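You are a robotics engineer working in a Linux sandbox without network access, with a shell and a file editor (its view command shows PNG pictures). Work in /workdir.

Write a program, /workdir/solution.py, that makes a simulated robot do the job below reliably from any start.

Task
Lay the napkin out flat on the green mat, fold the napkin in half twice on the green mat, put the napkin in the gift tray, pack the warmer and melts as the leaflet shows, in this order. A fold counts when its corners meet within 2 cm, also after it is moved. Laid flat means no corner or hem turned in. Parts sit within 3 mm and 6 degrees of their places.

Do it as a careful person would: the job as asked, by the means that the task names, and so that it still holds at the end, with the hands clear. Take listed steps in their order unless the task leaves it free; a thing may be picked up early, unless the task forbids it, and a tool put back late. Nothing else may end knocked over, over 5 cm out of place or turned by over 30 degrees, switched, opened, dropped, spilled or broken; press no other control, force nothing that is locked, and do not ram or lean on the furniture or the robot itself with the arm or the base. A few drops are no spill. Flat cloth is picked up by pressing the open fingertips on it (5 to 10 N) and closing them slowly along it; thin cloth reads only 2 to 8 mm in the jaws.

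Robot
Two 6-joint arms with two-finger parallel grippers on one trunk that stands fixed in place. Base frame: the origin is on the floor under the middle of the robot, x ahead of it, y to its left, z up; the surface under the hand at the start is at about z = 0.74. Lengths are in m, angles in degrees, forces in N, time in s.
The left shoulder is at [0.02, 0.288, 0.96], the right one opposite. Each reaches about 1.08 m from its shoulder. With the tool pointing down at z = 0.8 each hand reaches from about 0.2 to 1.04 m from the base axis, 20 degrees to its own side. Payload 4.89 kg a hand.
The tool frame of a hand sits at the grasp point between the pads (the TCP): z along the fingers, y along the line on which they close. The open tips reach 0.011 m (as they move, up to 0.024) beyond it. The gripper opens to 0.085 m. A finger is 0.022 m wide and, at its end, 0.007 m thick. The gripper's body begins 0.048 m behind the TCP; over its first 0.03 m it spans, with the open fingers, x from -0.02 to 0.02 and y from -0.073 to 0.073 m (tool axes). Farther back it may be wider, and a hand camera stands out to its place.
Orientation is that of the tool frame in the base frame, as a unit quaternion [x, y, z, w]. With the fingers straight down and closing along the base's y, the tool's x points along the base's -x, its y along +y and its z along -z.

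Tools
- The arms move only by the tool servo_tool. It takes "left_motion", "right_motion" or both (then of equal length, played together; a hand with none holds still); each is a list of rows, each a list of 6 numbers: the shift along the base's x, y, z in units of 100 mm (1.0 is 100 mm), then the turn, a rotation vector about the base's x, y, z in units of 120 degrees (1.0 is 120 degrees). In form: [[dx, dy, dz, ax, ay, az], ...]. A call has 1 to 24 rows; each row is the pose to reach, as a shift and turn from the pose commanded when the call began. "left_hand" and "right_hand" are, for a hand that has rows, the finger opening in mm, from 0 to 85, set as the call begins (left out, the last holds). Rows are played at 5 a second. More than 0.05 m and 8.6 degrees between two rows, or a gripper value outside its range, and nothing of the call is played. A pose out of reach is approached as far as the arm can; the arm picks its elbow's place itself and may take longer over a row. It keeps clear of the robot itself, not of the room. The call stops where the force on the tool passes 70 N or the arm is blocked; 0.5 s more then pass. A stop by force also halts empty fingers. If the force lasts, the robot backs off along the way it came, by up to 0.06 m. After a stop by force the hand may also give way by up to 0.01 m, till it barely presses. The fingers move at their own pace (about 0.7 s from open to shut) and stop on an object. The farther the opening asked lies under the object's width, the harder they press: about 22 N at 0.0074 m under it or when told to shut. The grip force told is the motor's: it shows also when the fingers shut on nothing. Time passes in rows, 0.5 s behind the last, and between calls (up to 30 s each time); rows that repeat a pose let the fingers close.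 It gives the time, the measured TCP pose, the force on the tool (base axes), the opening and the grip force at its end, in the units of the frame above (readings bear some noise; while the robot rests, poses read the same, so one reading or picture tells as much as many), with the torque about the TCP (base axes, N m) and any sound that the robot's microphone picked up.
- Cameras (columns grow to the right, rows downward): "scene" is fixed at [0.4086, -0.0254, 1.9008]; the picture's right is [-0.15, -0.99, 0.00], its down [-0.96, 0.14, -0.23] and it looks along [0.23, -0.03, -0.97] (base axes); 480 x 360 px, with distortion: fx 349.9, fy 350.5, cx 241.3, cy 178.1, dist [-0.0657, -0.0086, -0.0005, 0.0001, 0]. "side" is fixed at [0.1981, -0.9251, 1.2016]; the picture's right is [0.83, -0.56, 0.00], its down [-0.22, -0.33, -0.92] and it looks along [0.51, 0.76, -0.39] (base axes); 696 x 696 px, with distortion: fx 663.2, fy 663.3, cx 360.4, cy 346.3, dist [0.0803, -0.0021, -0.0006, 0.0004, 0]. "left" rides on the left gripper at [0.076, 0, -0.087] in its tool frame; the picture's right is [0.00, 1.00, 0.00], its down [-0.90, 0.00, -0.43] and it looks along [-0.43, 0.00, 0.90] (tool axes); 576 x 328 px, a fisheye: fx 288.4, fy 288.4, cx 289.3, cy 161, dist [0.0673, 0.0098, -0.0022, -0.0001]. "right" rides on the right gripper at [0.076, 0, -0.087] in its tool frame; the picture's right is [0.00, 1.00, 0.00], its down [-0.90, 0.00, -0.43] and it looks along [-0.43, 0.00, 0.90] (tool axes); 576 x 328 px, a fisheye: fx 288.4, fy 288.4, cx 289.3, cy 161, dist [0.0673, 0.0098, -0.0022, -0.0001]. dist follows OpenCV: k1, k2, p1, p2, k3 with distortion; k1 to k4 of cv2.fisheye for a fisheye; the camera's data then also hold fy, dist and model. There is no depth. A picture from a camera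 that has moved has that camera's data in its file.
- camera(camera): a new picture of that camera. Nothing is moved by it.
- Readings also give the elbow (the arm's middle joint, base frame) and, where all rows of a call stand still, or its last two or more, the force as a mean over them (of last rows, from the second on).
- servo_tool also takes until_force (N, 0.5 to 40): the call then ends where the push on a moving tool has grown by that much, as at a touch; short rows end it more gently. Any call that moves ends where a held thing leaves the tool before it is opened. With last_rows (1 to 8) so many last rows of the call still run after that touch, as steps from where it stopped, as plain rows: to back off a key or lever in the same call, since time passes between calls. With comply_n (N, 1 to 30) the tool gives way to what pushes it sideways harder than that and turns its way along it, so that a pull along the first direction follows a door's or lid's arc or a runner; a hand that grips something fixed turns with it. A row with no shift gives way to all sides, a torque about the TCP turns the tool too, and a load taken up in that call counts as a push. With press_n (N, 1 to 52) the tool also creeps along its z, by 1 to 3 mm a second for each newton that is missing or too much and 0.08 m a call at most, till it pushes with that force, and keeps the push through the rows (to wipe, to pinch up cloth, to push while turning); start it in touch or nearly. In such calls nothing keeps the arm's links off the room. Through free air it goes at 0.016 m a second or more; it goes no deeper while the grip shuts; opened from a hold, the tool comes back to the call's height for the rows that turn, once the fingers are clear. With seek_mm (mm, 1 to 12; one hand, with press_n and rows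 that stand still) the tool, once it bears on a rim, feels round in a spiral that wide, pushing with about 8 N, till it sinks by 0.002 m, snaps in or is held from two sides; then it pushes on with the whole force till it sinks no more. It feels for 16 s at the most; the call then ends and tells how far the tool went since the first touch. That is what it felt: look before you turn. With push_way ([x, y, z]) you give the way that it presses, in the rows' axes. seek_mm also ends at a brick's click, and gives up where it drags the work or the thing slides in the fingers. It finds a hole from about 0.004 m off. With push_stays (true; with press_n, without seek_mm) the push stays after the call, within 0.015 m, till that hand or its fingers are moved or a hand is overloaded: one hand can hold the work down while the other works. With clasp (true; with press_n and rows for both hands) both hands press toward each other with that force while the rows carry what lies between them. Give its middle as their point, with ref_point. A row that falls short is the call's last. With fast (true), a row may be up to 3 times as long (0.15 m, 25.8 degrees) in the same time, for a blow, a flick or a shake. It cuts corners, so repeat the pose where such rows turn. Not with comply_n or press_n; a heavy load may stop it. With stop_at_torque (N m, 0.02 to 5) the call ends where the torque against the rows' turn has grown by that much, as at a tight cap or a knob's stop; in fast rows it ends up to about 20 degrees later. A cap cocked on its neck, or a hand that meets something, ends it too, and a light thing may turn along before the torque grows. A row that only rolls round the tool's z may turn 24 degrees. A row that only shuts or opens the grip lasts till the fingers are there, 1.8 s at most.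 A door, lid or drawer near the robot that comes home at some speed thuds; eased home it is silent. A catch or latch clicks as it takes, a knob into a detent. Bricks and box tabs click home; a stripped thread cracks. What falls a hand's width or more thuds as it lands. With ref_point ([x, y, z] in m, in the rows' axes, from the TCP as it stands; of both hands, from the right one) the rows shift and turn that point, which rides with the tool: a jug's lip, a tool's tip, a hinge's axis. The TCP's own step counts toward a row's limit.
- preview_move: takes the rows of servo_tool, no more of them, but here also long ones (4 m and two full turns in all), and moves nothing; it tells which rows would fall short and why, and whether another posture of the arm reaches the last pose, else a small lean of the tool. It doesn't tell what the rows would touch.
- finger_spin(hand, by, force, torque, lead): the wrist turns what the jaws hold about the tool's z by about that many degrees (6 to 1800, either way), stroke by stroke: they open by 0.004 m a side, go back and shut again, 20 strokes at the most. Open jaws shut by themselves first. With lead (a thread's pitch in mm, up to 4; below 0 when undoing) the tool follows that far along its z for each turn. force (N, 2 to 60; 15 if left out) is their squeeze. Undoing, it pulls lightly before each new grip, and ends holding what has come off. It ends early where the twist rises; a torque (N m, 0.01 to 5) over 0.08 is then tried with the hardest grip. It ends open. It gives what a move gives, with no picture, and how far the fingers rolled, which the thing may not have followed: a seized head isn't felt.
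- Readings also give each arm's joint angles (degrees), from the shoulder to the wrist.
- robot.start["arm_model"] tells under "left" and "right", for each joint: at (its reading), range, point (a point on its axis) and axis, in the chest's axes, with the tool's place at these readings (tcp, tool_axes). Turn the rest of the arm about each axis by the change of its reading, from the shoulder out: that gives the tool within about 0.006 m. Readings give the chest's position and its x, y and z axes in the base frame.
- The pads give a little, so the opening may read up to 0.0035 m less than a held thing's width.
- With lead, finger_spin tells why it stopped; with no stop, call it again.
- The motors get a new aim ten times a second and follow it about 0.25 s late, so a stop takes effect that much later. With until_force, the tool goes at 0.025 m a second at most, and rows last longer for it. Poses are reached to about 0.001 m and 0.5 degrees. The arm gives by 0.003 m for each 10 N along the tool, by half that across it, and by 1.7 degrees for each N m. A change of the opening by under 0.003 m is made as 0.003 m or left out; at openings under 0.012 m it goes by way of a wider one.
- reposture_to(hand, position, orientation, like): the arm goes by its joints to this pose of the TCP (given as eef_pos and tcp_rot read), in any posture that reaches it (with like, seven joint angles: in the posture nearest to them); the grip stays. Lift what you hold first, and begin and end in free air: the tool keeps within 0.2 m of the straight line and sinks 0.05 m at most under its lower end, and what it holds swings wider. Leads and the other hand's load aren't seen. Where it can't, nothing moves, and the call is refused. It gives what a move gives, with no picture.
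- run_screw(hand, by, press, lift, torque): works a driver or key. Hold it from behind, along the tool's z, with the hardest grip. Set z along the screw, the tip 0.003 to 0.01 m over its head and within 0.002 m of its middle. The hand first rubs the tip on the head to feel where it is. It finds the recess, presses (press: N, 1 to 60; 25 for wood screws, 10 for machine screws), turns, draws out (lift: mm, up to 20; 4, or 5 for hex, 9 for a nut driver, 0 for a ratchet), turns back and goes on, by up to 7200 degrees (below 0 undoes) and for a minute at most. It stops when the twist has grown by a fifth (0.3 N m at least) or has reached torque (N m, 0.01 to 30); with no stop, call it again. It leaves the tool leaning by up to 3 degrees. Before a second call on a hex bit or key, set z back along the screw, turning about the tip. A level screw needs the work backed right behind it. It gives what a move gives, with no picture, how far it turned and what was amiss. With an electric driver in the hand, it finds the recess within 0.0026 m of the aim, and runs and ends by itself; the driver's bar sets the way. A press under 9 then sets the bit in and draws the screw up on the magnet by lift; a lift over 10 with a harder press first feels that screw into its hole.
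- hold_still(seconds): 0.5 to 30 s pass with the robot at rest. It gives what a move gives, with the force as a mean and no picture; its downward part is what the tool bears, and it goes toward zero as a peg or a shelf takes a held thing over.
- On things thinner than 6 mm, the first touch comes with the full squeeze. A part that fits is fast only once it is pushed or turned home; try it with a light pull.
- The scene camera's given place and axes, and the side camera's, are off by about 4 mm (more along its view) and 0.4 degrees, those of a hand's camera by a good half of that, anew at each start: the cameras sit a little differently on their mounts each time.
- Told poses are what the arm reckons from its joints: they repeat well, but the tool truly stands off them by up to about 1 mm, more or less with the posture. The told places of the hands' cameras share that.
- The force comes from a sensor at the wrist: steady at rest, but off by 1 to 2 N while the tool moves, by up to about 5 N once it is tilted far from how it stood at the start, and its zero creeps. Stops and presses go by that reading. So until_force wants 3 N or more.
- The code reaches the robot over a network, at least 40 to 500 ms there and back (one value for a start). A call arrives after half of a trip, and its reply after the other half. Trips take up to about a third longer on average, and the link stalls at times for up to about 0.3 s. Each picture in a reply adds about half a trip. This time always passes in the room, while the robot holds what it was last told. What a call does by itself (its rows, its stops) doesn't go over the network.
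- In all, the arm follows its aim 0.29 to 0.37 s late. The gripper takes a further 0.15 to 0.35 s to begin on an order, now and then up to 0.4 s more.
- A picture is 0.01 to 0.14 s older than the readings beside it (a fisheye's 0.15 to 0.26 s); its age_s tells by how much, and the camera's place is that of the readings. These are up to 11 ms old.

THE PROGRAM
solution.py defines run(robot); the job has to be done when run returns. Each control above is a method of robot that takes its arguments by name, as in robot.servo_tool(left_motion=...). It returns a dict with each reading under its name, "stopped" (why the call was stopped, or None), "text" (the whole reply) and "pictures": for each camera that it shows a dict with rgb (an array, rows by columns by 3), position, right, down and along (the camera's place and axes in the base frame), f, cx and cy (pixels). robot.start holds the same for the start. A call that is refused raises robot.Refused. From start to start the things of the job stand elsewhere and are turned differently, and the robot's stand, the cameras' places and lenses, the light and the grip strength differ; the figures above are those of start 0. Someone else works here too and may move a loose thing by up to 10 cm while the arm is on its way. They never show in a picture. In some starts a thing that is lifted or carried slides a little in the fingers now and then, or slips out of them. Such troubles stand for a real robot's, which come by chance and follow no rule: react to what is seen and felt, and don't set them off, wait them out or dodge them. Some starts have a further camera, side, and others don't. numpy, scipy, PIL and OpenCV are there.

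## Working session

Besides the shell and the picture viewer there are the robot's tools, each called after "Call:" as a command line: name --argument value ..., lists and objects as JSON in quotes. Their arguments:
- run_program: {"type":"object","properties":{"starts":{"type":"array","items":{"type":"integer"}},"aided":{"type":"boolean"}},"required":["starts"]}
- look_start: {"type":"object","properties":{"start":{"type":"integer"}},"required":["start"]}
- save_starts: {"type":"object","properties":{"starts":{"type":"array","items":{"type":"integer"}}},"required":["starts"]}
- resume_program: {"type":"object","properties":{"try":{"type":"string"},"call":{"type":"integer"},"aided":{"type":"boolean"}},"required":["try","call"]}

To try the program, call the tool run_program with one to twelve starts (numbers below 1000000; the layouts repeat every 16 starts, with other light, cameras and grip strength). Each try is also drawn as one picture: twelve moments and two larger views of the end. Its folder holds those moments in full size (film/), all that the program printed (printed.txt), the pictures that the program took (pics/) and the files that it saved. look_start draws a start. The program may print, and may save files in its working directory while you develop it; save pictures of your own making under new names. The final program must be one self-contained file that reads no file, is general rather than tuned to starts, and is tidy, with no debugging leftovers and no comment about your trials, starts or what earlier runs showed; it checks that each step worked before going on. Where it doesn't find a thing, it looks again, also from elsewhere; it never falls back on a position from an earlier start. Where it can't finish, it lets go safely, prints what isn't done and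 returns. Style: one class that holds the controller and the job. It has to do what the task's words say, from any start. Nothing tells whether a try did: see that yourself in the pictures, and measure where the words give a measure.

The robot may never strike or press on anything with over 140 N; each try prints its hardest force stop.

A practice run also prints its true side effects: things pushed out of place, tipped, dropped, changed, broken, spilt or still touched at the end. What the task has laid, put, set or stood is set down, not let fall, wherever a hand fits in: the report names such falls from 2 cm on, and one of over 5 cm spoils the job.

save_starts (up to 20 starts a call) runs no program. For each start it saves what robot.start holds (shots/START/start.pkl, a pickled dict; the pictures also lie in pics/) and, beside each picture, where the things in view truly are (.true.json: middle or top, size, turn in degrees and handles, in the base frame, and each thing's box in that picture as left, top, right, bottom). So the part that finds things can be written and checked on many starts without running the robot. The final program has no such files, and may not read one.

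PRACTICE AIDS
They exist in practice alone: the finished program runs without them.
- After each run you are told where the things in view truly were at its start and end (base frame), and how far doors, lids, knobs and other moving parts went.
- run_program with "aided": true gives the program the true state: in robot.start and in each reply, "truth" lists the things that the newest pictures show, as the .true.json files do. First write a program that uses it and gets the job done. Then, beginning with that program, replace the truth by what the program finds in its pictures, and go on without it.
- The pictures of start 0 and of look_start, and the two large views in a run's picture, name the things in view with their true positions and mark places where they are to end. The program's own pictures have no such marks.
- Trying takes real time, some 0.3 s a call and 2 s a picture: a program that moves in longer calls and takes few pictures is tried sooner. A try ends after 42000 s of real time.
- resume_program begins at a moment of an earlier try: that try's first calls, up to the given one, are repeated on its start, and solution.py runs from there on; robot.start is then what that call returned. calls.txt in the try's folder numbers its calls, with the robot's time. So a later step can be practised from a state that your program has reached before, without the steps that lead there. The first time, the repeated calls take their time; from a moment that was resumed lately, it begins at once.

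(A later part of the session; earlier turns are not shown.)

```bash
cd /workdir && cat src/c_cloth_vision.py src/run36.py src/run38.py src/run39.py src/z_dev.py src/x_common.py
```

```text
    # ------------------------------------------------------------------ seeing the mat and the napkin

    @staticmethod
    def spot_mat(pics):
        """The middle of the green square, from pictures that may each show only part of it."""
        cell = 0.004
        xy = grid((0.7, 0.1), 0.55, 0.7, cell)
        votes = np.zeros(xy.shape[:2], np.float32)
        for pic in pics:
            rgb, seen = top_view(pic, xy, TABLE)
            red, yellow = tints(cv2.GaussianBlur(rgb, (0, 0), 1.0))
            green = seen & (red < -0.1) & (yellow > 0.22)
            votes += cv2.morphologyEx(green.astype(np.uint8), cv2.MORPH_OPEN, disc(2))
        side = int(round(MAT / cell)) | 1
        inside = cv2.boxFilter(np.minimum(votes, 1.0), -1, (side, side), borderType=cv2.BORDER_CONSTANT)
        if inside.max() < 0.3:
            return None
        return xy[inside > inside.max() - 0.002].mean(0)

    @staticmethod
    def napkin_mask(pic, xy, z):
        """Where the level z shows the napkin's terracotta, with the stripes between."""
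        rgb, seen = top_view(pic, xy, z)
        rgb = cv2.GaussianBlur(rgb, (0, 0), 0.8)
        strong = seen & terracotta(rgb) & (rgb[..., 0] > 45)
        return cv2.morphologyEx(strong.astype(np.uint8), cv2.MORPH_CLOSE, disc(5)) > 0

    def see_cloth(self, pic):
        """The napkin as seen from above: its mask, its area and its outline."""
        xy = grid(self.mat + (0.07, 0.08), 0.30, 0.31, CELL)
        rgb, seen = top_view(pic, xy, TABLE + 0.003)
        rgb = cv2.GaussianBlur(rgb, (0, 0), 0.8)
        red = tints(rgb)[0]
        on_mat = seen & (np.abs(xy - self.mat).max(-1) < MAT / 2 - 0.009)
        green = on_mat & (red < -0.08)
        if green.sum() < 500:
            return None
        mat_red, mat_light = np.median(red[green]), np.median(rgb[..., 1][green])
        strong = seen & (terracotta(rgb) | on_mat & (red > 0.22)) & (rgb[..., 0] > 0.3 * mat_light)
        pale = on_mat & (red > 0.2 * mat_red) & ((rgb[..., 0] > 0.95 * mat_light) | (red > 0.25))
        strong = cv2.morphologyEx(strong.astype(np.uint8), cv2.MORPH_CLOSE, disc(5)) > 0
        mask = cv2.morphologyEx((strong | pale).astype(np.uint8), cv2.MORPH_OPEN, disc(1)) > 0
        labels, count = ndimage.label(mask)
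        sizes = ndimage.sum(strong & on_mat, labels, np.arange(count + 1)) * CELL ** 2
        mask = ndimage.binary_fill_holes(mask & (sizes > 0.0003)[labels])
        rim = mask & ~ndimage.binary_erosion(mask) & ndimage.binary_erosion(seen, iterations=3)
        if rim.sum() < 20:
            return None
        return {"xy": xy, "rgb": rgb, "mask": mask, "area": mask.sum() * CELL ** 2, "outline": xy[rim]}

    @staticmethod
    def inward_at(cloth, point, radius=0.045):
        """The way from a point of the outline into the napkin, and how much of a disc there it fills."""
        near = cloth["xy"][cloth["mask"]] - point
        near = near[norm(near) < radius]
        if not len(near):
            return 0.0, 0.0
        return heading(near.mean(0)), len(near) * CELL ** 2 / (np.pi * radius ** 2)

    @staticmethod
    def edges_round(outline, tip, inward, nearest, farthest):
        """The angle between the two edges at some distance from a tip, and the point where they would meet."""
        ring = outline[(norm(outline - tip) > nearest) & (norm(outline - tip) < farthest)]
        across = (ring - tip) @ unit(inward + 90)
        edges = []
        for points in (ring[across > 0], ring[across <= 0]):
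            if len(points) < 8:
                return 0.0, tip
            middle = points.mean(0)
            way = np.linalg.svd(points - middle, full_matrices=False)[2][0]
            edges.append((middle, way * np.sign(way @ (middle - tip))))
        (first, one), (second, other) = edges
        angle = abs(wrap(heading(one) - heading(other)))
        if not 30 < angle < 150:
            return angle, tip
        return angle, first + one * np.linalg.solve(np.column_stack([one, -other]), second - first)[0]

    def corner_near(self, cloth, place, inward, within):
        """The tip of the outline near a place, and how far it is from being a plain square corner."""
        outline = cloth["outline"]
        near = outline[norm(outline - place) < within]
        if len(near) < 8:
            return None
        tip = near[np.argmin(near @ unit(inward))]
        angle = self.edges_round(outline, tip, inward, 0.008, 0.04)[0]
        wide, apex = self.edges_round(outline, tip, inward, 0.04, 0.11)
        cut = (tip - apex) @ unit(inward)
        flaw = max((angle - 90) / 24, (90 - angle) / 42, abs(wide - 90) / 16, cut / 0.011, norm(tip - apex) / 0.018)
        return {"tip": tip, "inward": inward, "flaw": flaw}

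    @staticmethod
    def square_corner(cloth, tip, ways):
        """Where two edges meet that run along ways from about a tip; the tip itself if they are not seen."""
        for within in (0.025, 0.012):
            local = (cloth["outline"] - tip) @ ways.T
            edges = [local[(np.abs(local[:, 1 - k] - 0.026) < 0.016) & (np.abs(local[:, k]) < within), k] for k in (0, 1)]
            if min(map(len, edges)) < 8:
                break
            tip = tip + [np.median(edge) for edge in edges] @ ways
        return tip

    def corners(self, cloth):
        """The four corners of a napkin that lies roughly square, counterclockwise from the near left one."""
        turn = wrap(cv2.minAreaRect(cloth["outline"].astype(np.float32) * 1000)[2], 90)
        return [self.corner_near(cloth, self.mat, inward, 1.0) for inward in turn - 45 + 90 * np.arange(4)]

    def measure(self, cloth):
        """The lengths of the four sides, and how far the outline strays from them."""
        tips = np.array([corner["tip"] for corner in self.corners(cloth)])
        sides = np.roll(tips, -1, 0) - tips
        inside = np.min([(cloth["outline"] - tip) @ unit(heading(side) + 90) for tip, side in zip(tips, sides)], 0)
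        return norm(sides), np.abs(inside).max()

    def unflatness(self, cloth):
        """How far the napkin is from lying flat on the mat, ready to be folded. Up to 1 is good, as with misfold.

        A shear that would leave the outer layer short in both folds counts too: a quarter turn reverses it.
        """
        corners, (sides, stray) = self.corners(cloth), self.measure(cloth)
        tips = np.array([corner["tip"] for corner in corners])
        if np.abs(tips - self.mat).max() > MAT / 2:
            return np.inf
        shear = norm(tips[2] - tips[0]) - norm(tips[3] - tips[1])
        self.w("shear", round(shear * 1000))
        return max(max(corner["flaw"] for corner in corners) / 1.35, (NAPKIN - sides.min()) / 0.019, stray / 0.012,
                   (1 - cloth["area"] / NAPKIN ** 2) / 0.09, shear / 0.02)

    def misfold(self, cloth, times):
        """How far the outline is from that of a napkin folded so many times, its open corners to the left."""
        corners, (sides, stray) = self.corners(cloth), self.measure(cloth)
        if times == 2:
            return max(np.abs(sides - 0.163).max() / 0.015, stray / 0.014)
        return max(np.abs(sides - [0.165, 0.338, 0.165, 0.333]).max() / 0.011, stray / 0.011,
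                   corners[0]["flaw"] / 0.9, corners[3]["flaw"] / 0.9)

    @staticmethod
    def folded_masks(rgb, seen):
        """In a fine top view of the folded napkin: its dyed part, and all that it covers."""
        rgb = cv2.GaussianBlur(rgb, (0, 0), 1.6)
        red, yellow = tints(rgb)
        dyed = seen & (red > np.interp(rgb[..., 0], [235, 252], [0.5, 0.38])) & (red > 0.75 * yellow)
        solid = cv2.morphologyEx(cv2.morphologyEx(np.uint8(dyed), cv2.MORPH_CLOSE, disc(18)), cv2.MORPH_OPEN, disc(8))
        dyed &= ndimage.binary_dilation(largest(solid), iterations=4)
        if dyed.sum() * FINE ** 2 < 0.009:
            return None
        stripes = (seen & (red > 0.0) & (red < 0.35) & (yellow < np.median(yellow[dyed]) - 0.21)
                   & (rgb[..., 0] > 0.8 * np.median(rgb[..., 0][dyed])) & (cv2.dilate(np.uint8(dyed), disc(18)) > 0))
        mask = cv2.morphologyEx(cv2.morphologyEx(np.uint8(dyed | stripes), cv2.MORPH_CLOSE, disc(8)), cv2.MORPH_OPEN, disc(4))
        return dyed, cv2.fillConvexPoly(np.zeros_like(mask), cv2.convexHull(cv2.findNonZero(mask)), 1) > 0

    @staticmethod
    def hem_lines(light, mask):
        """The long lines at which a picture steps sharply from dark to light down its rows, as lists of pixels."""
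        rise = ndimage.gaussian_filter(light, (1.0, 2.5), order=(1, 0))
        rise -= np.maximum(ndimage.gaussian_filter1d(rise, 5, axis=0), 0)
        fall = ndimage.maximum_filter1d(-rise, 21, axis=0, origin=8)
        least = np.clip(0.9 * fall, 3.2 * np.median(np.abs(rise[mask])), 0.035)
        lines = ndimage.label((rise > least) & mask, np.ones((3, 3)))[0]
        return [np.argwhere(lines == k) for k, (_, along) in enumerate(ndimage.find_objects(lines), 1)
                if (along.stop - along.start) * FINE >= 0.012]

    def open_corner(self, pic, centre, z, inward):
        """Where the layers of the twice folded napkin end: the corner of them all, and that of the top layer.

        inward is the way into the napkin from there. Going inward, the hem of a higher layer shows as a step
        from dark to light. None if the napkin is not there, or if a flap of it is turned back.
        """
        xy = centre + grid((0.0, 0.0), 0.14, 0.14, FINE) @ np.array([unit(inward - 45), unit(inward + 45)])
        rgb, seen = top_view(pic, xy, z)
        masks = self.folded_masks(rgb, seen)
        if masks is None:
            return None
        (dyed, mask), light = masks, np.log(rgb[..., 0] + rgb[..., 1] + 10)
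        pixels = np.argwhere(mask)
        outer = pixels[norm(pixels - pixels[np.argmin(pixels.sum(1))]) * FINE < 0.025].min(0)
        plain, top, flap = ndimage.binary_erosion(dyed, iterations=6), outer.copy(), 0
        for axis, lines in enumerate((self.hem_lines(light, mask), self.hem_lines(light.T, mask.T))):
            for line in lines:
                depth, along = ((line - (outer[axis], top[0] if axis else outer[1])) * FINE).T
                near = (depth < 0.06) & (along >= 0) & (along < 0.028)
                if near.sum() >= 15:
                    top[axis] = max(top[axis], np.median(line[near & (along < along[near].min() + 0.005), 0]))
                flap += (plain[line[:, axis], line[:, 1 - axis]] & (depth > 0.05) & (np.hypot(depth, along) < 0.135)).sum()
        self.note(f"stagger {(top - outer) * FINE * 1000} flap {flap} extent {np.ptp(pixels, axis=0) * FINE * 1000}")
        return None if flap > 150 else (xy[tuple(outer)], xy[tuple(top)])
def run(robot):
    c=Dev(robot); c.fits=[]; c.CAP=6300
    folds_in,on_mat=c.folds_in,c.stagger_on_mat
    def logged(cloth,before):
        c.w('GATE flat %.2f f1 %.2f f2 %.2f'%(c.unflatness(cloth),c.misfold(cloth,1),c.misfold(cloth,2))); return folds_in(cloth,before)
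    def mat(cloth):
        s=on_mat(cloth); c.w('GATE mat',round(float(s),2)); return s
    c.folds_in,c.stagger_on_mat=logged,mat
    try: c.work()
    except TimeoutError: print('cap')
def setup(robot):
    c=Dev(robot); c.fits=[]; c.CAP=1200; c.mat=np.array([0.748,0.148])
    c.camera_errors={'right':np.array([0.2,2.6,-0.7,7.7,4.0,-4.7])/1000,'left':np.array([-0.4,-0.2,-1.8,5.6,-4.4,1.2])/1000}
    c.tray=state_at(np.array([.6804,-.2064,0.0]),np.array([0,0,0.0])); return c
def show(c,text):
    c.look('left'); C=np.array(c.true('napkin')['own_corners'])[[3,0,1,2]]; z0=TABLE+0.018*(C[0,1]<-0.05)
    print(text.ljust(24),'L1 %4d,%4d,%2d |'%(*(1000*(C[0,:2]-c.mat)),1000*(C[0,2]-z0)),' |'.join('%3d,%3d,%2d'%(*(1000*(k-C[0])[:2]),1000*(k[2]-z0)) for k in C[1:]),'w',c.width('left'),flush=True); return C
def run(robot):
    c=setup(robot); cloth=c.see_cloth(c.look('left')); print(c.turn_over(cloth))
    c.go({'left':c.raised('left',0.82),'right':[c.raised('right',0.86),c.park('right')]})
    C=show(c,'folded')
    for gap,force,reopen in ((0.038,7,0.038),(0.05,7,0.05),(0.038,4,0.024)):
        if C[:,2].max()<TABLE+0.007: break
        top=C[np.argmax(C[:,2])][:2]; o=-gap/2-0.0035
        at=lambda out,up: {'left':c.fingers('left',top+(out,-0.009),up,-90,opening=gap)}
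        c.go(at(o-0.006,0.05),grip={'left':1000*gap}); c.go(at(o-0.004,0.017),0.12); c.go(at(o-0.001,0.004),0.06)
        c.bear_down(['left'],force); show(c,f'pressed {gap} {force}')
        def still(opening):
            c.call('servo_tool',left_motion=[[-5*(c.width('left')-max(opening,0.004)),0.0,0.0,0.0,0.0,0.0]],left_hand=1000*opening,press_n=force)
        still(0.0); show(c,'shut'); still(reopen); show(c,f'open {reopen}')
        c.go({'left':c.pose('left')+0.06*UP},0.12); C=show(c,'after')
def setup(robot):
    c=Dev(robot); c.fits=[]; c.CAP=1200; c.mat=np.array([0.748,0.148])
    c.camera_errors={'right':np.array([0.2,2.6,-0.7,7.7,4.0,-4.7])/1000,'left':np.array([-0.4,-0.2,-1.8,5.6,-4.4,1.2])/1000}
    c.tray=state_at(np.array([.6804,-.2064,0.0]),np.array([0,0,0.0])); return c
def show(c,text):
    c.look('left'); C=np.array(c.true('napkin')['own_corners'])[[3,0,1,2]]; z0=TABLE+0.018*(C[0,1]<-0.05)
    print(text.ljust(24),'L1 %4d,%4d,%2d |'%(*(1000*(C[0,:2]-c.mat)),1000*(C[0,2]-z0)),' |'.join('%3d,%3d,%2d'%(*(1000*(k-C[0])[:2]),1000*(k[2]-z0)) for k in C[1:]),'w',c.width('left'),flush=True); return C
def run(robot):
    c=setup(robot); cloth=c.see_cloth(c.look('left')); print(c.turn_over(cloth))
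    c.go({'left':c.raised('left',0.86),'right':[c.raised('right',0.86),c.park('right')]})
    def see(text):
        pic=c.view(c.on_mat(0.15,-0.01),0.93,-90,'left'); show(c,text)
        e=c.open_corner(pic,c.on_mat(0.08,-0.03),TABLE+0.003,-135); print('   seen',None if e is None else np.round((np.array(e)-c.mat)*1000).tolist()); return e
    e=see('folded')
    for gap,force,pinch in ((0.05,7,0),(0.05,7,1)):
        top=e[1]; o=-gap/2-0.0035
        at=lambda out,up: {'left':c.fingers('left',top+(out,-0.01),up,-90,opening=gap)}
        c.go(at(o-0.014,0.05),grip={'left':1000*gap}); c.go(at(o-0.014,0.012),0.12); c.go(at(o-0.002,0.004),0.06)
        c.bear_down(['left'],force); show(c,f'pressed {gap} {force}')
        def still(opening):
            c.call('servo_tool',left_motion=[[-5*(c.width('left')-max(opening,0.004)),0.0,0.0,0.0,0.0,0.0]],left_hand=1000*opening,press_n=force)
        if pinch: still(0.0); show(c,'shut'); still(gap); show(c,'open')
        c.go({'left':c.pose('left')+0.06*UP},0.12); e=see('after')
    cloth=c.see_cloth(c.survey()); print('misfold',c.misfold(cloth,2)); print(c.stow(cloth)); c.in_bay(); show(c,'stowed'); print(c.even_out()); show(c,'evened')
    os.system("grep -E 'stagger|even' log.txt | sed 's/extent.*top [0-9.]*//;s/TRUE.*top [0-9.]*//'")


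import time, json, os
class Dev(GiftPacker):
    CAP=5400; STEPS=[]; BACK=0.037; IRON=True
    STROKE=[(0.016,0.01,0.0),(0.024,0.022,0.004),(0.035,0.02,0.01),(0.042,0.013,0.014),(0.046,0.006,0.016)]
    def __init__(self, robot):
        super().__init__(robot); self.t0=time.time(); self.k=0; self.truth=robot.start.get('truth'); self.logf=open('log.txt','w'); self.released=None; self.npic=0
    def w(self,*a): print(f"[{time.time()-self.t0:.0f}s c{self.now['clock']}]",*a,file=self.logf,flush=True)
    def call(self,name,**a):
        if time.time()-self.t0>self.CAP: raise TimeoutError
        r=super().call(name,**a); n=self.now
        self.w('  ',name,{k:(len(v) if k.endswith('motion') else v) for k,v in a.items()},'STOP '+str(r) if r else '',*[f"|{h[0]} {np.round(self.pose(h),4).tolist()[:3]}{np.round(self.pose(h)[3:]).tolist()} F{n[h+'_ft_force']} w{n[h+'_width']} g{n[h+'_grasp_force']}" for h in HANDS if h+'_motion' in a])
        known=('clock','left','right','chest')
        for line in n['text'].split('\n'):
            if not line.startswith(known): self.w('      TEXT',line[:300])
        return r
    def look(self,camera):
        r=self.robot.camera(camera=camera); self.truth=r.get('truth') or self.truth; self.npic+=1
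        self.w('   look',camera,self.npic); self.pic=self.unmasked(camera,r['pictures'][camera])
        with open('truth.txt','a') as f: print(json.dumps({'cam':camera,'n':self.npic,'pos':list(self.pic['position']),'truth':r.get('truth'),'mat':None if self.mat is None else list(self.mat),**{h:[list(self.pose(h)),self.width(h)] for h in HANDS}}),file=f)
        return self.pic
    def shots(self,hands=HANDS):
        for h in hands: self.look(h)
    def true(self,name):
        for t in self.truth or []:
            if t['name']==name and 'top' not in t: return t
    def describe(self,cloth,folds):
        corners,(sides,stray)=self.corners(cloth),self.measure(cloth)
        self.note(f"SEEN {folds} "+" ".join("%.1f"%c["flaw"] for c in corners)+f" {np.round(sides*1000).astype(int)} {stray:.3f}",cloth,[c["tip"] for c in corners])
    def note(self,text,cloth=None,marks=(),side=False,shot=False):
        if shot: self.shots()
        if side:
            try: self.look('side')
            except Exception: self.look('scene')
        n=self.true('napkin'); self.k+=1
        self.w(f'N{self.k}',text,'' if cloth is None else f"area {cloth['area']:.4f}",'' if not n else f"TRUE open {n['lies_open']} top {n['top_z']} "+str(np.round((np.array(n['own_corners'])-[*self.mat,TABLE])*1000).astype(int).tolist()))
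        if cloth is not None:
            im=cloth['rgb'].astype(np.uint8).copy(); o=cloth['xy'][0,0]
            px=lambda p:(int((p[1]-o[1])/CELL),int((p[0]-o[0])/CELL))
            for p in marks: cv2.circle(im,px(p),7,(0,0,255),2)
            if n:
                for p in n['own_corners']: cv2.circle(im,px(p),3,(0,255,255),-1)
            im=np.ascontiguousarray(im[::-1,::-1][50:,40:]); cv2.putText(im,text[:30],(3,50),0,0.7,(255,255,255),2)
            cv2.imwrite(f'n{self.k:02d}.png',im[...,::-1])
TN={'tealight':'beeswax tealight','warmer':'melt warmer','dish':'warmer dish',**{k+' melt':k+' wax melt' for k in ('red','pink','orange','purple','green')}}
def _report(self,name,what,state,*more):
    t=self.true(TN[name])
    self.w('P',name,what,None if state is None else f"{np.round(state[:3]*1000,1).tolist()} tilt {tilt_of(state):.0f}",*more,'' if not t else f"TRUE {t['centre']} {t['tilt']}"+('' if state is None else f" err {np.round((state[:3]-t['centre'])*1000,1).tolist()}"))
Dev.report=_report; Dev.OFF={}
def _go(self,paths,speed=0.24,grip=None,**o):
    r=GiftPacker.go(self,paths,speed,grip,**o)
    for h,p in paths.items():
        d=self.pose(h)-np.atleast_2d(p)[-1]
        if not r and (norm(d[:3])>0.004 or norm(d[3:])>2.5): self.w('SHORT',h,np.round(d,3).tolist())
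    return r
Dev.go=_go
def start_no(): return int(os.getcwd().split('start')[-1].split('_')[0].split('/')[0]) if 'start' in os.getcwd() else 0

def reach(w): return 0.0245-0.057*(0.9954-np.sqrt(1-(w/114-0.096)**2))
def tn(c,text,cam='scene'):
    c.look(cam); c.note(text)
def tc(c): return np.array(c.true('napkin')['own_corners'])[:,:2]
def pair(c,mid,up,line,span,pitch,lean=(0,0),ahead=TIP,yaws=None):
    """hands on a line that runs from the left hand to the right one"""
    out={}
    for h,s,way,p in (('left',-1,line,pitch[0]),('right',1,line+180,pitch[1])):
        now=c.pose(h)[3] if yaws is None else yaws[h]
        out[h]=c.aim(h,mid+s*span/2*unit(line),TABLE+up+0.011*abs(np.sin(np.radians(p))),now+wrap(way-now,180),p*unit(way)+lean,ahead)
    return out
def shift(c,v,dz=0.0,**k):
    row=[[*(v*10).tolist(),dz*10,0,0,0]]
    return c.call('servo_tool',left_motion=row,right_motion=row,**k)
def scoop(c,a,b,inward,deep,gap,tilt,pitch,yaws,force=4,steps=1):
    """a, b: points of the fold for left and right; inward: way into the cloth"""
    line=heading(b-a); span=norm(b-a); w=(deep+gap)*1000; u=unit(inward); mid=(a+b)/2+(deep-gap)/2*u
    c.go({h:[c.raised(h,0.84),p] for h,p in pair(c,mid,0.05,line,span,pitch,tilt*u,yaws=yaws).items()},grip=dict.fromkeys(HANDS,w))
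    c.go(pair(c,mid,0.005,line,span,pitch,tilt*u),0.15); c.bear_down(HANDS,force); c.shots()
    if steps>1:
        shift(c,u*(w-16)/2000,left_hand=16.0,right_hand=16.0,press_n=force); w=16; c.shots()
    shift(c,u*(w/2000-0.002),left_hand=0.0,right_hand=0.0,press_n=force); c.shots(); c.note('scooped')
def scoop2(c,a,b,inward,deep,gap,tilt,pitch,yaws,force=4,mid_w=36,more=5):
    line=heading(b-a); span=norm(b-a); w=(deep+gap)*1000; u=unit(inward); mid=(a+b)/2+(deep-gap)/2*u
    c.go({h:[c.raised(h,0.84),p] for h,p in pair(c,mid,0.05,line,span,pitch,tilt*u,yaws=yaws).items()},grip=dict.fromkeys(HANDS,w))
    c.go(pair(c,mid,0.004+reach(w)-TIP,line,span,pitch,tilt*u),0.15); c.bear_down(HANDS,force); c.shots()
    shift(c,u*(w-mid_w)/2000,left_hand=float(mid_w),right_hand=float(mid_w),press_n=force); c.shots(); c.note('half')
    row=[[*(u*(mid_w/2000-0.004)*10).tolist(),0,more*u[1]/120,-more*u[0]/120,0]]
    c.call('servo_tool',left_motion=row,right_motion=row,left_hand=0.0,right_hand=0.0,press_n=force); c.shots(); c.note('scooped')
def gather(c,hands,w,force=3.2,step=4.5):
    c.bear_down(hands,force)
    for o in np.linspace(w,13,int(round((w-13)/step))+1)[1:]: c.stay(hands,grip=o,press_n=force)
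    c.stay(hands,grip=0,press_n=force)
def smooth(c,hands,w,way,force=3.2,steps=4):
    """open under press while the inner finger stays put"""
    c.bear_down(hands,force)
    for o in np.linspace(14,w,steps):
        a={}
        for h in hands:
            a[h+'_motion']=[[*(unit(way)*(o/1000-c.width(h))*5).tolist(),0,0,0,0]]; a[h+'_hand']=float(o)
        c.call('servo_tool',press_n=force,**a)
def tipat(c,h,xy,up,way,pitch=0.0,w=0.0):
    now=c.pose(h)[3]
    return c.aim(h,xy,TABLE+up+0.011*abs(np.sin(np.radians(pitch))),now+wrap(way-now,180),pitch*unit(way),reach(w) if w else TIP)
def probe(c,poses):
    a={}
    for h,p in poses.items():
        o=c.pose(h); a[h+'_motion']=[[*((p[:3]-o[:3])*10).tolist(),*((c.attitude(p)*c.attitude(o).inv()).as_rotvec(degrees=True)/120).tolist()]]
    try: return c.robot.preview_move(**a)['text'][:200]
    except Exception as e: return repr(e)
def plough(c,edges,inward,deep,stack,pitch,yaws,force=5,gap=0.008,step=0.007):
    """edges: hand -> point of the edge"""
    u=unit(inward)
    def geo(h,w,lift):
        th=np.arcsin(min(lift/(w+0.007),0.2)); p=pitch[h]
        return c.aim(h,edges[h]+(deep-w/2)*u,TABLE+(w/2+0.007)*np.sin(th)+0.011*abs(np.sin(np.radians(p))),yaws[h],np.degrees(th)*u+p*unit(yaws[h]),reach(w*1000))
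    w0=deep+gap; P={h:geo(h,w0,stack+0.0005) for h in edges}; up=lambda z: np.array([0,0,z,0,0,0])
    if c.go({h:[c.raised(h,0.84),P[h]+up(0.04)] for h in edges},grip=dict.fromkeys(edges,w0*1000)): return False
    c.go({h:P[h]+up(0.002) for h in edges},0.15); c.bear_down(edges,force)
    ws=list(np.linspace(w0,0.013,int(round((w0-0.013)/step))+1)[1:])+[0.004]
    for k,w in enumerate(ws):
        a={}
        for h in edges:
            Q=geo(h,w,stack+0.0005+0.0002*k)
            a[h+'_motion']=[[*((Q[:3]-P[h][:3])*10).tolist(),*((c.attitude(Q)*c.attitude(P[h]).inv()).as_rotvec(degrees=True)/120).tolist()]]; a[h+'_hand']=float(w*1000*(w>0.01)); P[h]=Q
        c.call('servo_tool',press_n=force,**a)
        if k==1: c.look('left'); c.note('half')
    c.shots(); c.note('ploughed')
    return True
```

```bash
cd /workdir && cat src/e_parts_vision.py src/f_pack.py
```

```text
    # ------------------------------------------------------------------ seeing the tray and the parts

    def on_tray(self, x, y):
        return self.tray[:2] + Rotation.from_rotvec(self.tray[3:6]).apply([x, y, 0.0])[:2]

    def spot_tray(self, pic):
        """The state of the tray: the oblong that is warmer in colour than all around it."""
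        cell = 0.002
        xy = grid(self.mat + (-0.06, -0.42), 0.36, 0.4, cell)
        rgb, seen = top_view(pic, xy, RIM)
        red, yellow = tints(cv2.GaussianBlur(rgb, (0, 0), 0.7))
        warmth = np.where(seen, np.clip(red + yellow, 0.0, 0.6) * (red > -0.05), 0.25).astype(np.float32)
        local, best = grid((0, 0), 0.21, 0.21, cell), (0.08, None)
        for yaw in np.arange(-24, 25, 1.5):
            beyond = (np.abs(local @ np.column_stack([unit(yaw), unit(yaw + 90)])) - TRAY / 2).max(-1)
            inside, outside = (beyond > -0.012) & (beyond < 0), (beyond > 0) & (beyond < 0.012)
            score = cv2.filter2D(warmth, -1, np.float32(inside / inside.sum() - outside / outside.sum()))
            if score.max() > best[0]:
                best = (score.max(), state_at([*xy.reshape(-1, 2)[np.argmax(score)], 0.0], [0, 0, np.radians(yaw)]))
        if best[1] is None:
            return None
        shape = sockets(name for name in PARTS if name not in self.packed)
        state, share = shape.fit([pic], shape.snap([pic], best[1], 0.024), [0.01, 0.01, 0, 0, 0, 0.03])
        return state if share > 0.5 else None

    @staticmethod
    def spot(name, pic, centre, half, z=None, white=False):
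        """Where a picture shows a blob like the part, on the level of its middle. None if nowhere."""
        part, cell = PARTS[name]._replace(hue=None) if white else PARTS[name], 0.0015
        radius, z = part.radius, BOARD + part.half if z is None else z
        xy = grid(centre, half[0] + 2 * radius, half[1] + 2 * radius, cell)
        rgb, seen = top_view(pic, xy, z)
        alike = np.float32(likeness(part, cv2.GaussianBlur(rgb, (0, 0), 0.7)) * seen)
        alike = cv2.morphologyEx(alike, cv2.MORPH_CLOSE, disc(0.8 * radius / cell))
        out = norm(grid((0, 0), 2 * radius, 2 * radius, cell)) / radius
        inside, around = out < 1.05, (out > 1.3) & (out < 1.9)
        score = cv2.filter2D(alike, -1, np.float32(inside / inside.sum() - 1.3 * around / around.sum()))
        score[(np.abs(xy - centre) > half).any(-1)] = 0.0
        if score.max() < 0.22:
            return None
        peak = xy.reshape(-1, 2)[np.argmax(score)]
        return np.append(xy[(score > 0.9 * score.max()) & (norm(xy - peak) < radius)].mean(0), z)

    def stance(self, name, pics, near):
        """How a part stands or lies, from pictures of two places. None if they do not bear it out."""
        part = PARTS[name]
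        spots = [self.spot(name, pic, near[:2], (0.06, 0.06), near[2]) for pic in pics]
        coloured = [spot for spot in spots if spot is not None]
        if name == "tealight" and len(coloured) == 1:
            spots = [self.spot(name, pic, coloured[0][:2], (0.02, 0.02), near[2], white=True) if spot is None else spot
                     for spot, pic in zip(spots, pics)]
        if any(spot is None for spot in spots):
            return None
        rays = [(spot - pic["position"]) / norm(spot - pic["position"]) for spot, pic in zip(spots, pics)]
        across = [np.eye(3) - np.outer(ray, ray) for ray in rays]
        middle = np.linalg.solve(sum(across), sum(plane @ spot for plane, spot in zip(across, spots)))
        shape, spread = body(part), [0.01, 0.01, 0.01, 0.3, 0.3]
        half, fits = part.half, []
        for z in (BOARD + half, middle[2], middle[2] - half):
            fits.append(shape.fit(pics, shape.snap(pics, state_at([*middle[:2], z]), 0.01), spread))
        state, share = max(fits, key=lambda fit: fit[1])
        if share < 0.6 or tilt_of(state) > 6 or abs(state[2] - half - BOARD) > 0.003:
            turns = [np.radians(tilt) * np.append(unit(way), 0.0) for tilt in (40, 90) for way in range(0, 360, 45)]
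            fits += [shape.fit(pics, state_at(middle, turn), spread, (6, 4, 2.5, 1.5)) for turn in turns]
            state, share = max(fits, key=lambda fit: fit[1] + 0.04 * (tilt_of(fit[0]) < 8))
        self.fits = fits
        if share < 0.35:
            return None
        ends = (state, upended(state))
        if tilt_of(state) > 60 and name == "tealight":
            return max(ends, key=lambda end: (np.mean(coloured, 0) - end[:3]) @ axis_of(end))
        if tilt_of(state) > 60 and name.endswith("melt"):
            return min(ends, key=partial(self.outline_misfit, name, pics))
        return state

    @staticmethod
    def outline_misfit(name, pics, state):
        """How badly a part's outline in the pictures suits a state, whatever its place and the blur."""
        part, ways = PARTS[name], unit(np.arange(0, 360, 7.5))
        solid, outlines = body(part).solid, []
        for pic in pics:
            size = norm(np.ptp(Shape.pixels(pic, solid, state), axis=0)) / 2
            offsets = grid((0, 0), size, size, 0.25)
            rgb = sample(np.float32(pic["rgb"]), project(pic, state[:3]) + offsets)
            colour = (rgb @ [[1, 0], [-1, 1], [0, -1]]) @ unit(part.hue) / (rgb.sum(-1) + 60)
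            level = 0.3 * np.median(colour[norm(offsets) < size / 2]) + 0.7 * np.median(colour[norm(offsets) > size])
            outlines.append((offsets[largest(colour > level)] @ ways).max(0))
        slack = np.column_stack([*ways, np.ones(ways.shape[1])])

        def misses(turn):
            turned = state_at(state[:3], (Rotation.from_rotvec(turn) * Rotation.from_rotvec(state[3:6])).as_rotvec())
            off = np.array([(Shape.pixels(pic, solid, turned) @ ways).max(0) for pic in pics]).T - np.transpose(outlines)
            return np.append(off - slack @ np.linalg.lstsq(slack, off, rcond=None)[0], 5 * turn)

        return optimize.least_squares(misses, np.zeros(3)).cost
    # ------------------------------------------------------------------ packing the parts

    def move(self, *poses, speed=0.24, opening=None, **options):
        grip = None if opening is None else {"right": 1000 * opening}
        return self.go({"right": list(poses)}, speed, grip, **options)

    def watch(self, hand="right"):
        """A picture from a hand, once it has come to rest."""
        self.stay([hand])
        return self.look(hand)

    def view(self, xy, z, yaw, hand="right"):
        now, path = self.pose(hand), [self.aim(hand, xy, z, yaw)]
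        if norm(now[:2] - xy) > 0.03:
            path = [self.raised(hand, 0.89), self.aim(hand, xy, max(z, 0.89), yaw)] + path
        elif now[2] < z - 0.02:
            path = [self.raised(hand, z - 0.02)] + path
        self.go({hand: path}, grip={hand: 85} if now[2] > z - 0.03 else None)
        return self.watch(hand)

    def overviews(self):
        for x, y, z, yaw in ((-0.16, -0.54, 1.1, 0), (-0.02, -0.6, 1.03, 50), (-0.02, -0.38, 1.03, -50)):
            yield self.view(self.on_mat(x, y), z, yaw)

    def find_tray(self):
        """Find the tray from above, then fix its place from close by."""
        for pic in self.overviews():
            tray = self.spot_tray(pic)
            if tray is not None:
                self.tray = tray
                self.spot_loose(pic, self.on_tray(0.0, -0.25), (0.2, 0.17))
                if self.fit_sockets("right"):
                    return True
        return False

    def spot_loose(self, pic, centre, half):
        spots = {name: self.spot(name, pic, centre, half) for name in PARTS if name not in self.packed}
        self.loose.update({name: spot for name, spot in spots.items() if spot is not None})
        return spots

    def fit_sockets(self, hand):
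        """Look at the free sockets. This tells the tray's place and, the first time, how the hand's camera sits."""
        first = hand not in self.camera_errors
        stands = [(0.03, 0.0, 1.03, 0), (0.1, -0.02, 0.87, -85), (0.085, 0.0, 0.85, 0), (0.1, 0.0, 0.87, 85)]
        pics = [self.view(self.on_tray(x, y), z, yaw, hand) for x, y, z, yaw in (stands if first else [(0.09, 0.0, 0.9, 0)])]
        shape = sockets(name for name in list(PARTS)[1:] if name not in self.packed)
        spread = [0.01, 0.01, 0, 0, 0, 0.05 * (len(shape.rims) > 1)] + first * [0.003, 0.003, 0.003, 0.005, 0.005, 0.005]
        state, share = shape.fit(pics, shape.snap(pics, self.tray, 0.012), spread, (6, 4, 2.5, 1.5))
        self.w("calib", hand, np.round(state * 1000, 1).tolist(), share)
        if share < 0.55:
            return False
        self.tray = state_at(state[:3], state[3:6])
        self.camera_errors.setdefault(hand, state[6:])
        return True

    def leads(self, name):
        """Places at which a part may be: where it was last, then what views from above show."""
        if name in self.loose:
            yield self.loose[name]
        for half in ((0.2, 0.17), (0.26, 0.42)):
            for pic in self.overviews():
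                near = self.spot_loose(pic, self.on_tray(0.0, -0.25), half)[name]
                if near is not None:
                    yield near

    def find(self, name):
        """The state of a loose part, and posts for the other parts round it. None if it is not seen."""
        part = PARTS[name]
        for near in self.leads(name):
            by_stack = self.packed and norm(near[:2] - self.seat_of("warmer")[:2]) < 0.11
            z = max(near[2] + part.half + 0.085, 0.89 * bool(by_stack))
            pics = [self.view(near[:2], z, -40)]
            nearer = self.spot(name, pics[0], near[:2], (0.09, 0.09), near[2])
            if nearer is None:
                continue
            if norm(nearer - near) > 0.02:
                near, pics = nearer, [self.view(nearer[:2], z, -40)]
            pics.append(self.view(near[:2], z, 40))
            state = self.stance(name, pics, near)
            self.report(name, "stance", state, sorted([(round(q, 2), round(tilt_of(s)), round(heading(axis_of(s)))) for s, q in self.fits])[::-1][:5])
            if state is not None:
                self.loose[name] = state[:3]
                spots = list(self.loose.items())
                spots += [(other, self.spot(other, pic, state[:2], (0.11, 0.11))) for pic in pics for other in self.loose]
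                return state, [(*spot[:2], PARTS[other].radius, spot[2] + PARTS[other].half) for other, spot in spots
                               if other != name and spot is not None and norm(spot[:2] - state[:2]) > 0.025]
        return None, []

    def seat_of(self, name):
        part = PARTS[name]
        return np.append(self.on_tray(*part.seat[:2]), part.seat[2] + part.half)

    def posts(self, loose):
        """What a hand must keep off, as upright posts (x, y, radius, top): the rim, the napkin, the leaflet, parts."""
        (x, y), steps = TRAY / 2 - 0.0035, np.linspace(-1, 1, 60)
        posts = [(*self.on_tray(*point), 0.0035, RIM) for s in steps
                 for point in ((x, s * y), (-x, s * y), (0.048, s * y), (s * x, y), (s * x, -y))]
        posts += [(*self.on_tray(0.235 + back, 0.35 * s - 0.1), 0.03, TABLE + 2.7 * back + 0.03)
                  for s in steps for back in (0.0, 0.02, 0.045, 0.09)]
        posts += [(*self.seat_of(name)[:2], PARTS[name].radius, self.seat_of(name)[2] + PARTS[name].half)
                  for name in self.packed]
        return np.array(posts + loose)

    def clearance(self, pose, opening, posts, load=()):
        points = pose[:3] + self.attitude(pose).apply(np.concatenate([*hand_boxes(opening), *load]))
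        beside = norm(points[:, None, :2] - posts[:, :2]) - posts[:, 2]
        return np.maximum(beside, points[:, None, 2] - posts[:, 3]).min()

    def roomiest(self, poses, opening, posts):
        """The pose that leaves the most room, and of equal ones the least turned."""
        return max(poses, key=lambda pose: min(self.clearance(pose, opening, posts), 0.01) - 2e-5 * abs(pose[3])
                   - (not self.reaches("right", pose + 0.1 * UP)))

    def gripping(self, part, middle, yaw, lean=(0.0, 0.0), depth=None):
        """The pose in which the fingertips reach `depth` past a part's middle."""
        depth = part.half - part.hold if depth is None else depth
        return self.placed(middle[:2], middle[2], yaw, lean, finger_reach(2 * part.radius) - depth)

    def grips(self, part):
        return -0.005 < self.width("right") - 2 * part.radius < 0.003 and self.now["right_grasp_force"] > 5

    def take(self, name, state, pose):
        """Shut the jaws on a part, after a last look from close by. Tells whether they hold it."""
        part = PARTS[name]
        above = 2 * part.half - part.hold + 0.012 + 0.012 * (tilt_of(state) > 10)
        self.move(pose + max(self.pose("right")[2] - pose[2], above) * UP, pose + above * UP, opening=2 * part.radius + 0.014)
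        again, share = body(part).fit([self.watch()], state, [0.003, 0.003], (6, 4, 2.5, 1.5))
        self.report(name, "last", again, round(share, 2))
        pose = pose + np.pad(again[:2] - state[:2], (0, 4))
        if share < 0.4:
            return False
        if self.move(pose + (above - 0.006) * UP, pose, speed=0.025, until_force=8):
            if self.pose("right")[2] - pose[2] > 0.008:
                return False
            self.move(self.pose("right") + 0.002 * UP)
        self.stay(["right"], grip=2000 * part.radius - 8)
        return self.grips(part)

    def release(self, part, wider=0.0045):
        self.stay(["right"], grip=max(2000 * part.radius + 1000 * wider, 1000 * self.width("right")))
        self.move(self.pose("right") + 0.035 * UP, speed=0.08)

    def ferry(self, name, goal, posts):
        """Carry a part to over a pose, as low as the things on the way allow. Tells whether it is still held."""
        part, start = PARTS[name], self.pose("right")
        path, load = np.linspace(start, goal, 16), [circle(part.radius, finger_reach(2 * part.radius) + part.hold)]
        for z in np.arange(start[2] + 0.02, 1.0, 0.01):
            path[:, 2] = np.maximum(path[:, 2], z)
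            if min(self.clearance(pose, 2 * part.radius, posts, load) for pose in path) > 0.012:
                break
        stopped = self.move(*path, speed=0.15)
        self.loose[name] = np.append(self.pose("right")[:2], BOARD + part.half)
        return not stopped and self.grips(part)

    def set_down(self, name, goal, posts):
        if self.ferry(name, goal, posts):
            self.move(goal + 0.012 * UP, speed=0.1)
            self.move(goal - 0.006 * UP, speed=0.01, until_force=4)

    def stand_up(self, name, state, loose):
        """Take a part that lies or leans, turn it up and set it down on a free spot of the board."""
        part, posts = PARTS[name], self.posts(loose)
        tilt, way = min(tilt_of(state), 90.0), heading(axis_of(state))
        low, high = min(tilt / 2, 20.0), min(tilt - min(tilt / 2, 20.0), 46.0)
        plans = {wrap(way): (high, low), wrap(way + 180): (low, high)}
        pose = self.roomiest([self.gripping(part, state, yaw, -first * unit(way), 0.007) for yaw, (first, _) in plans.items()],
                             2 * part.radius + 0.014, posts)
        spots = [self.on_tray(x, y) for x in np.arange(-0.1, 0.07, 0.04) for y in np.arange(-0.3, -0.17, 0.04)]
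        goals = [self.gripping(part, [*xy, BOARD + part.half + 0.005], pose[3], plans[pose[3]][1] * unit(way), 0.007) for xy in spots]
        if self.take(name, state, pose):
            self.set_down(name, max(goals, key=lambda goal: min(self.clearance(goal, 0.085, posts), 0.015)
                                    + min((norm(posts[:, :2] - goal[:2]) - posts[:, 2]).min(), 0.07)), posts)
        self.release(part, 0.014)

    def sight(self, name, pic, held):
        """Where a picture shows the socket or the part that the held part goes into. None if not near its place."""
        part, xy = PARTS[name], self.seat_of(name)[:2]
        cv2.fillConvexPoly(pic["free"], cv2.convexHull(Shape.pixels(pic, 1.08 * body(part).solid, held).astype(np.int32)), 0)
        if part.mouth[1] == BLOCK:
            shape, guess = Shape([], [circle(*part.mouth)]), state_at([*xy, 0.0])
        else:
            shape, guess = body(PARTS[self.packed[-1]]), state_at(self.seat_of(self.packed[-1]))
        state, share = shape.fit([pic], guess, [0.003, 0.003], (6, 4, 2.5, 1.5))
        self.w("mouth", np.round((state[:2] - xy) * 1000, 1), round(share, 2))
        if share < 0.5 or norm(state[:2] - xy) > 0.005:
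            return None
        if part.mouth[1] == BLOCK:
            self.tray[:2] += state[:2] - xy
            return state[:2]
        return (state[:2] + xy) / 2

    def insert(self, name, state, loose):
        """Take a part to its seat and lower it by touch. Tells whether it was let go there."""
        part, posts, seat = PARTS[name], self.posts(loose), self.seat_of(name)
        sunk, rest = part.mouth[1] - part.seat[2], BOARD + part.half
        level = np.append(state[:2], rest if abs(state[2] - rest) < 0.004 else state[2])
        origin = self.roomiest([self.gripping(part, level, yaw) for yaw in range(-100, 101, 10)], 2 * part.radius + 0.014, posts)
        pose = self.roomiest([self.gripping(part, seat, yaw) for yaw in range(-100, 101, 5)], 2 * part.radius + 0.005, posts)
        ahead = np.array([*(0.7 * part.radius * unit(pose[3])), 0.032 + sunk, 0, 0, 0])
        if not (self.take(name, state, origin) and self.ferry(name, pose + ahead, posts)):
            return False
        pic, now = self.watch(), self.pose("right")
        nominal = state_at(now[:3] + seat - pose[:3])
        held = body(part).fit([pic], nominal, [0.002, 0.002, 0.004, 0.1, 0.1], (6, 4, 2.5, 1.5))[0]
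        self.report(name, "held", held, np.round(self.attitude(now).inv().apply(held[:3] - nominal[:3]) * 1000, 1))
        target = self.sight(name, pic, held)
        if target is None:
            self.set_down(name, origin, posts)
            self.release(part)
            self.find_tray()
            return False
        pose[:2] = target
        if self.move(np.array([*target, *now[2:]]), pose + (min(sunk, 0.007) + 0.006) * UP, speed=0.1):
            return False
        self.move(pose - 0.003 * UP, speed=0.008, until_force=5)
        self.w("short", round((self.pose("right")[2] - pose[2]) * 1000, 1))
        if self.grips(part) and name != "red melt" and self.pose("right")[2] - pose[2] > 0.003:
            self.stay(["right"], press_n=8, seek_mm=4)
            self.w("short", round((self.pose("right")[2] - pose[2]) * 1000, 1))
        return self.grips(part)

    def seated(self, name):
        """Look at a part in its seat from two sides. Returns its state, or None, and whether it sits well."""
        part, seat = PARTS[name], self.seat_of(name)
        pics = [self.view(seat[:2], max(seat[2] + part.half + 0.07, 0.875 * ("dish" in self.packed)), yaw) for yaw in (-20, 60)]
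        shape = body(part, (part.mouth[1] - part.seat[2]) * (part.mouth[1] == BLOCK))
        state, share = shape.fit(pics, shape.snap(pics, state_at(seat), 0.006), [0.005, 0.005, 0.005, 0.15, 0.15])
        self.report(name, "check", state, np.round((state[:3] - seat) * 1000, 1), round(share, 2))
        if share < 0.45 or self.spot(name, pics[0], seat[:2], (0.015, 0.015), seat[2]) is None and part.hue not in (None, 183):
            return None, False
        off = state[:3] - seat
        sits = norm(off[:2]) < (0.0026 if name == "red melt" else 0.007) and off[2] < 0.0035
        sits = sits and (name == "tealight" or tilt_of(state) < 6)
        if sits and part.mouth[1] == BLOCK and norm(off[:2]) > 0.002:
            self.tray[:2] += off[:2]
        return state, sits

    def press_home(self, name, state):
        """Press on a part's top with both fingertips."""
        part = PARTS[name]
        opening, top = 2 * part.radius - 0.014, self.seat_of(name)[2] + part.half
        pose = self.roomiest([self.placed(state[:2], top, yaw, (0, 0), finger_reach(opening)) for yaw in range(-100, 101, 10)],
                             opening, self.posts([]))
        self.move(pose + 0.04 * UP, pose + 0.012 * UP, opening=opening)
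        self.move(pose - 0.003 * UP, speed=0.008, until_force=6)
        self.move(pose + 0.04 * UP, speed=0.1)

    def pack(self, name):
        part, state, loose = PARTS[name], None, []
        for _ in range(8):
            if state is None:
                state, loose = self.find(name)
            if state is None:
                return False
            if tilt_of(state) > 9:
                self.stand_up(name, state, loose)
                state = None
                continue
            placed, state = self.insert(name, state, loose), None
            self.release(part)
            if placed:
                state, sits = self.seated(name)
                if state is not None and not sits and name != "red melt":
                    self.press_home(name, state)
                    state, sits = self.seated(name)
                if sits:
                    self.packed.append(name)
                    del self.loose[name]
                    return True
        return False
```

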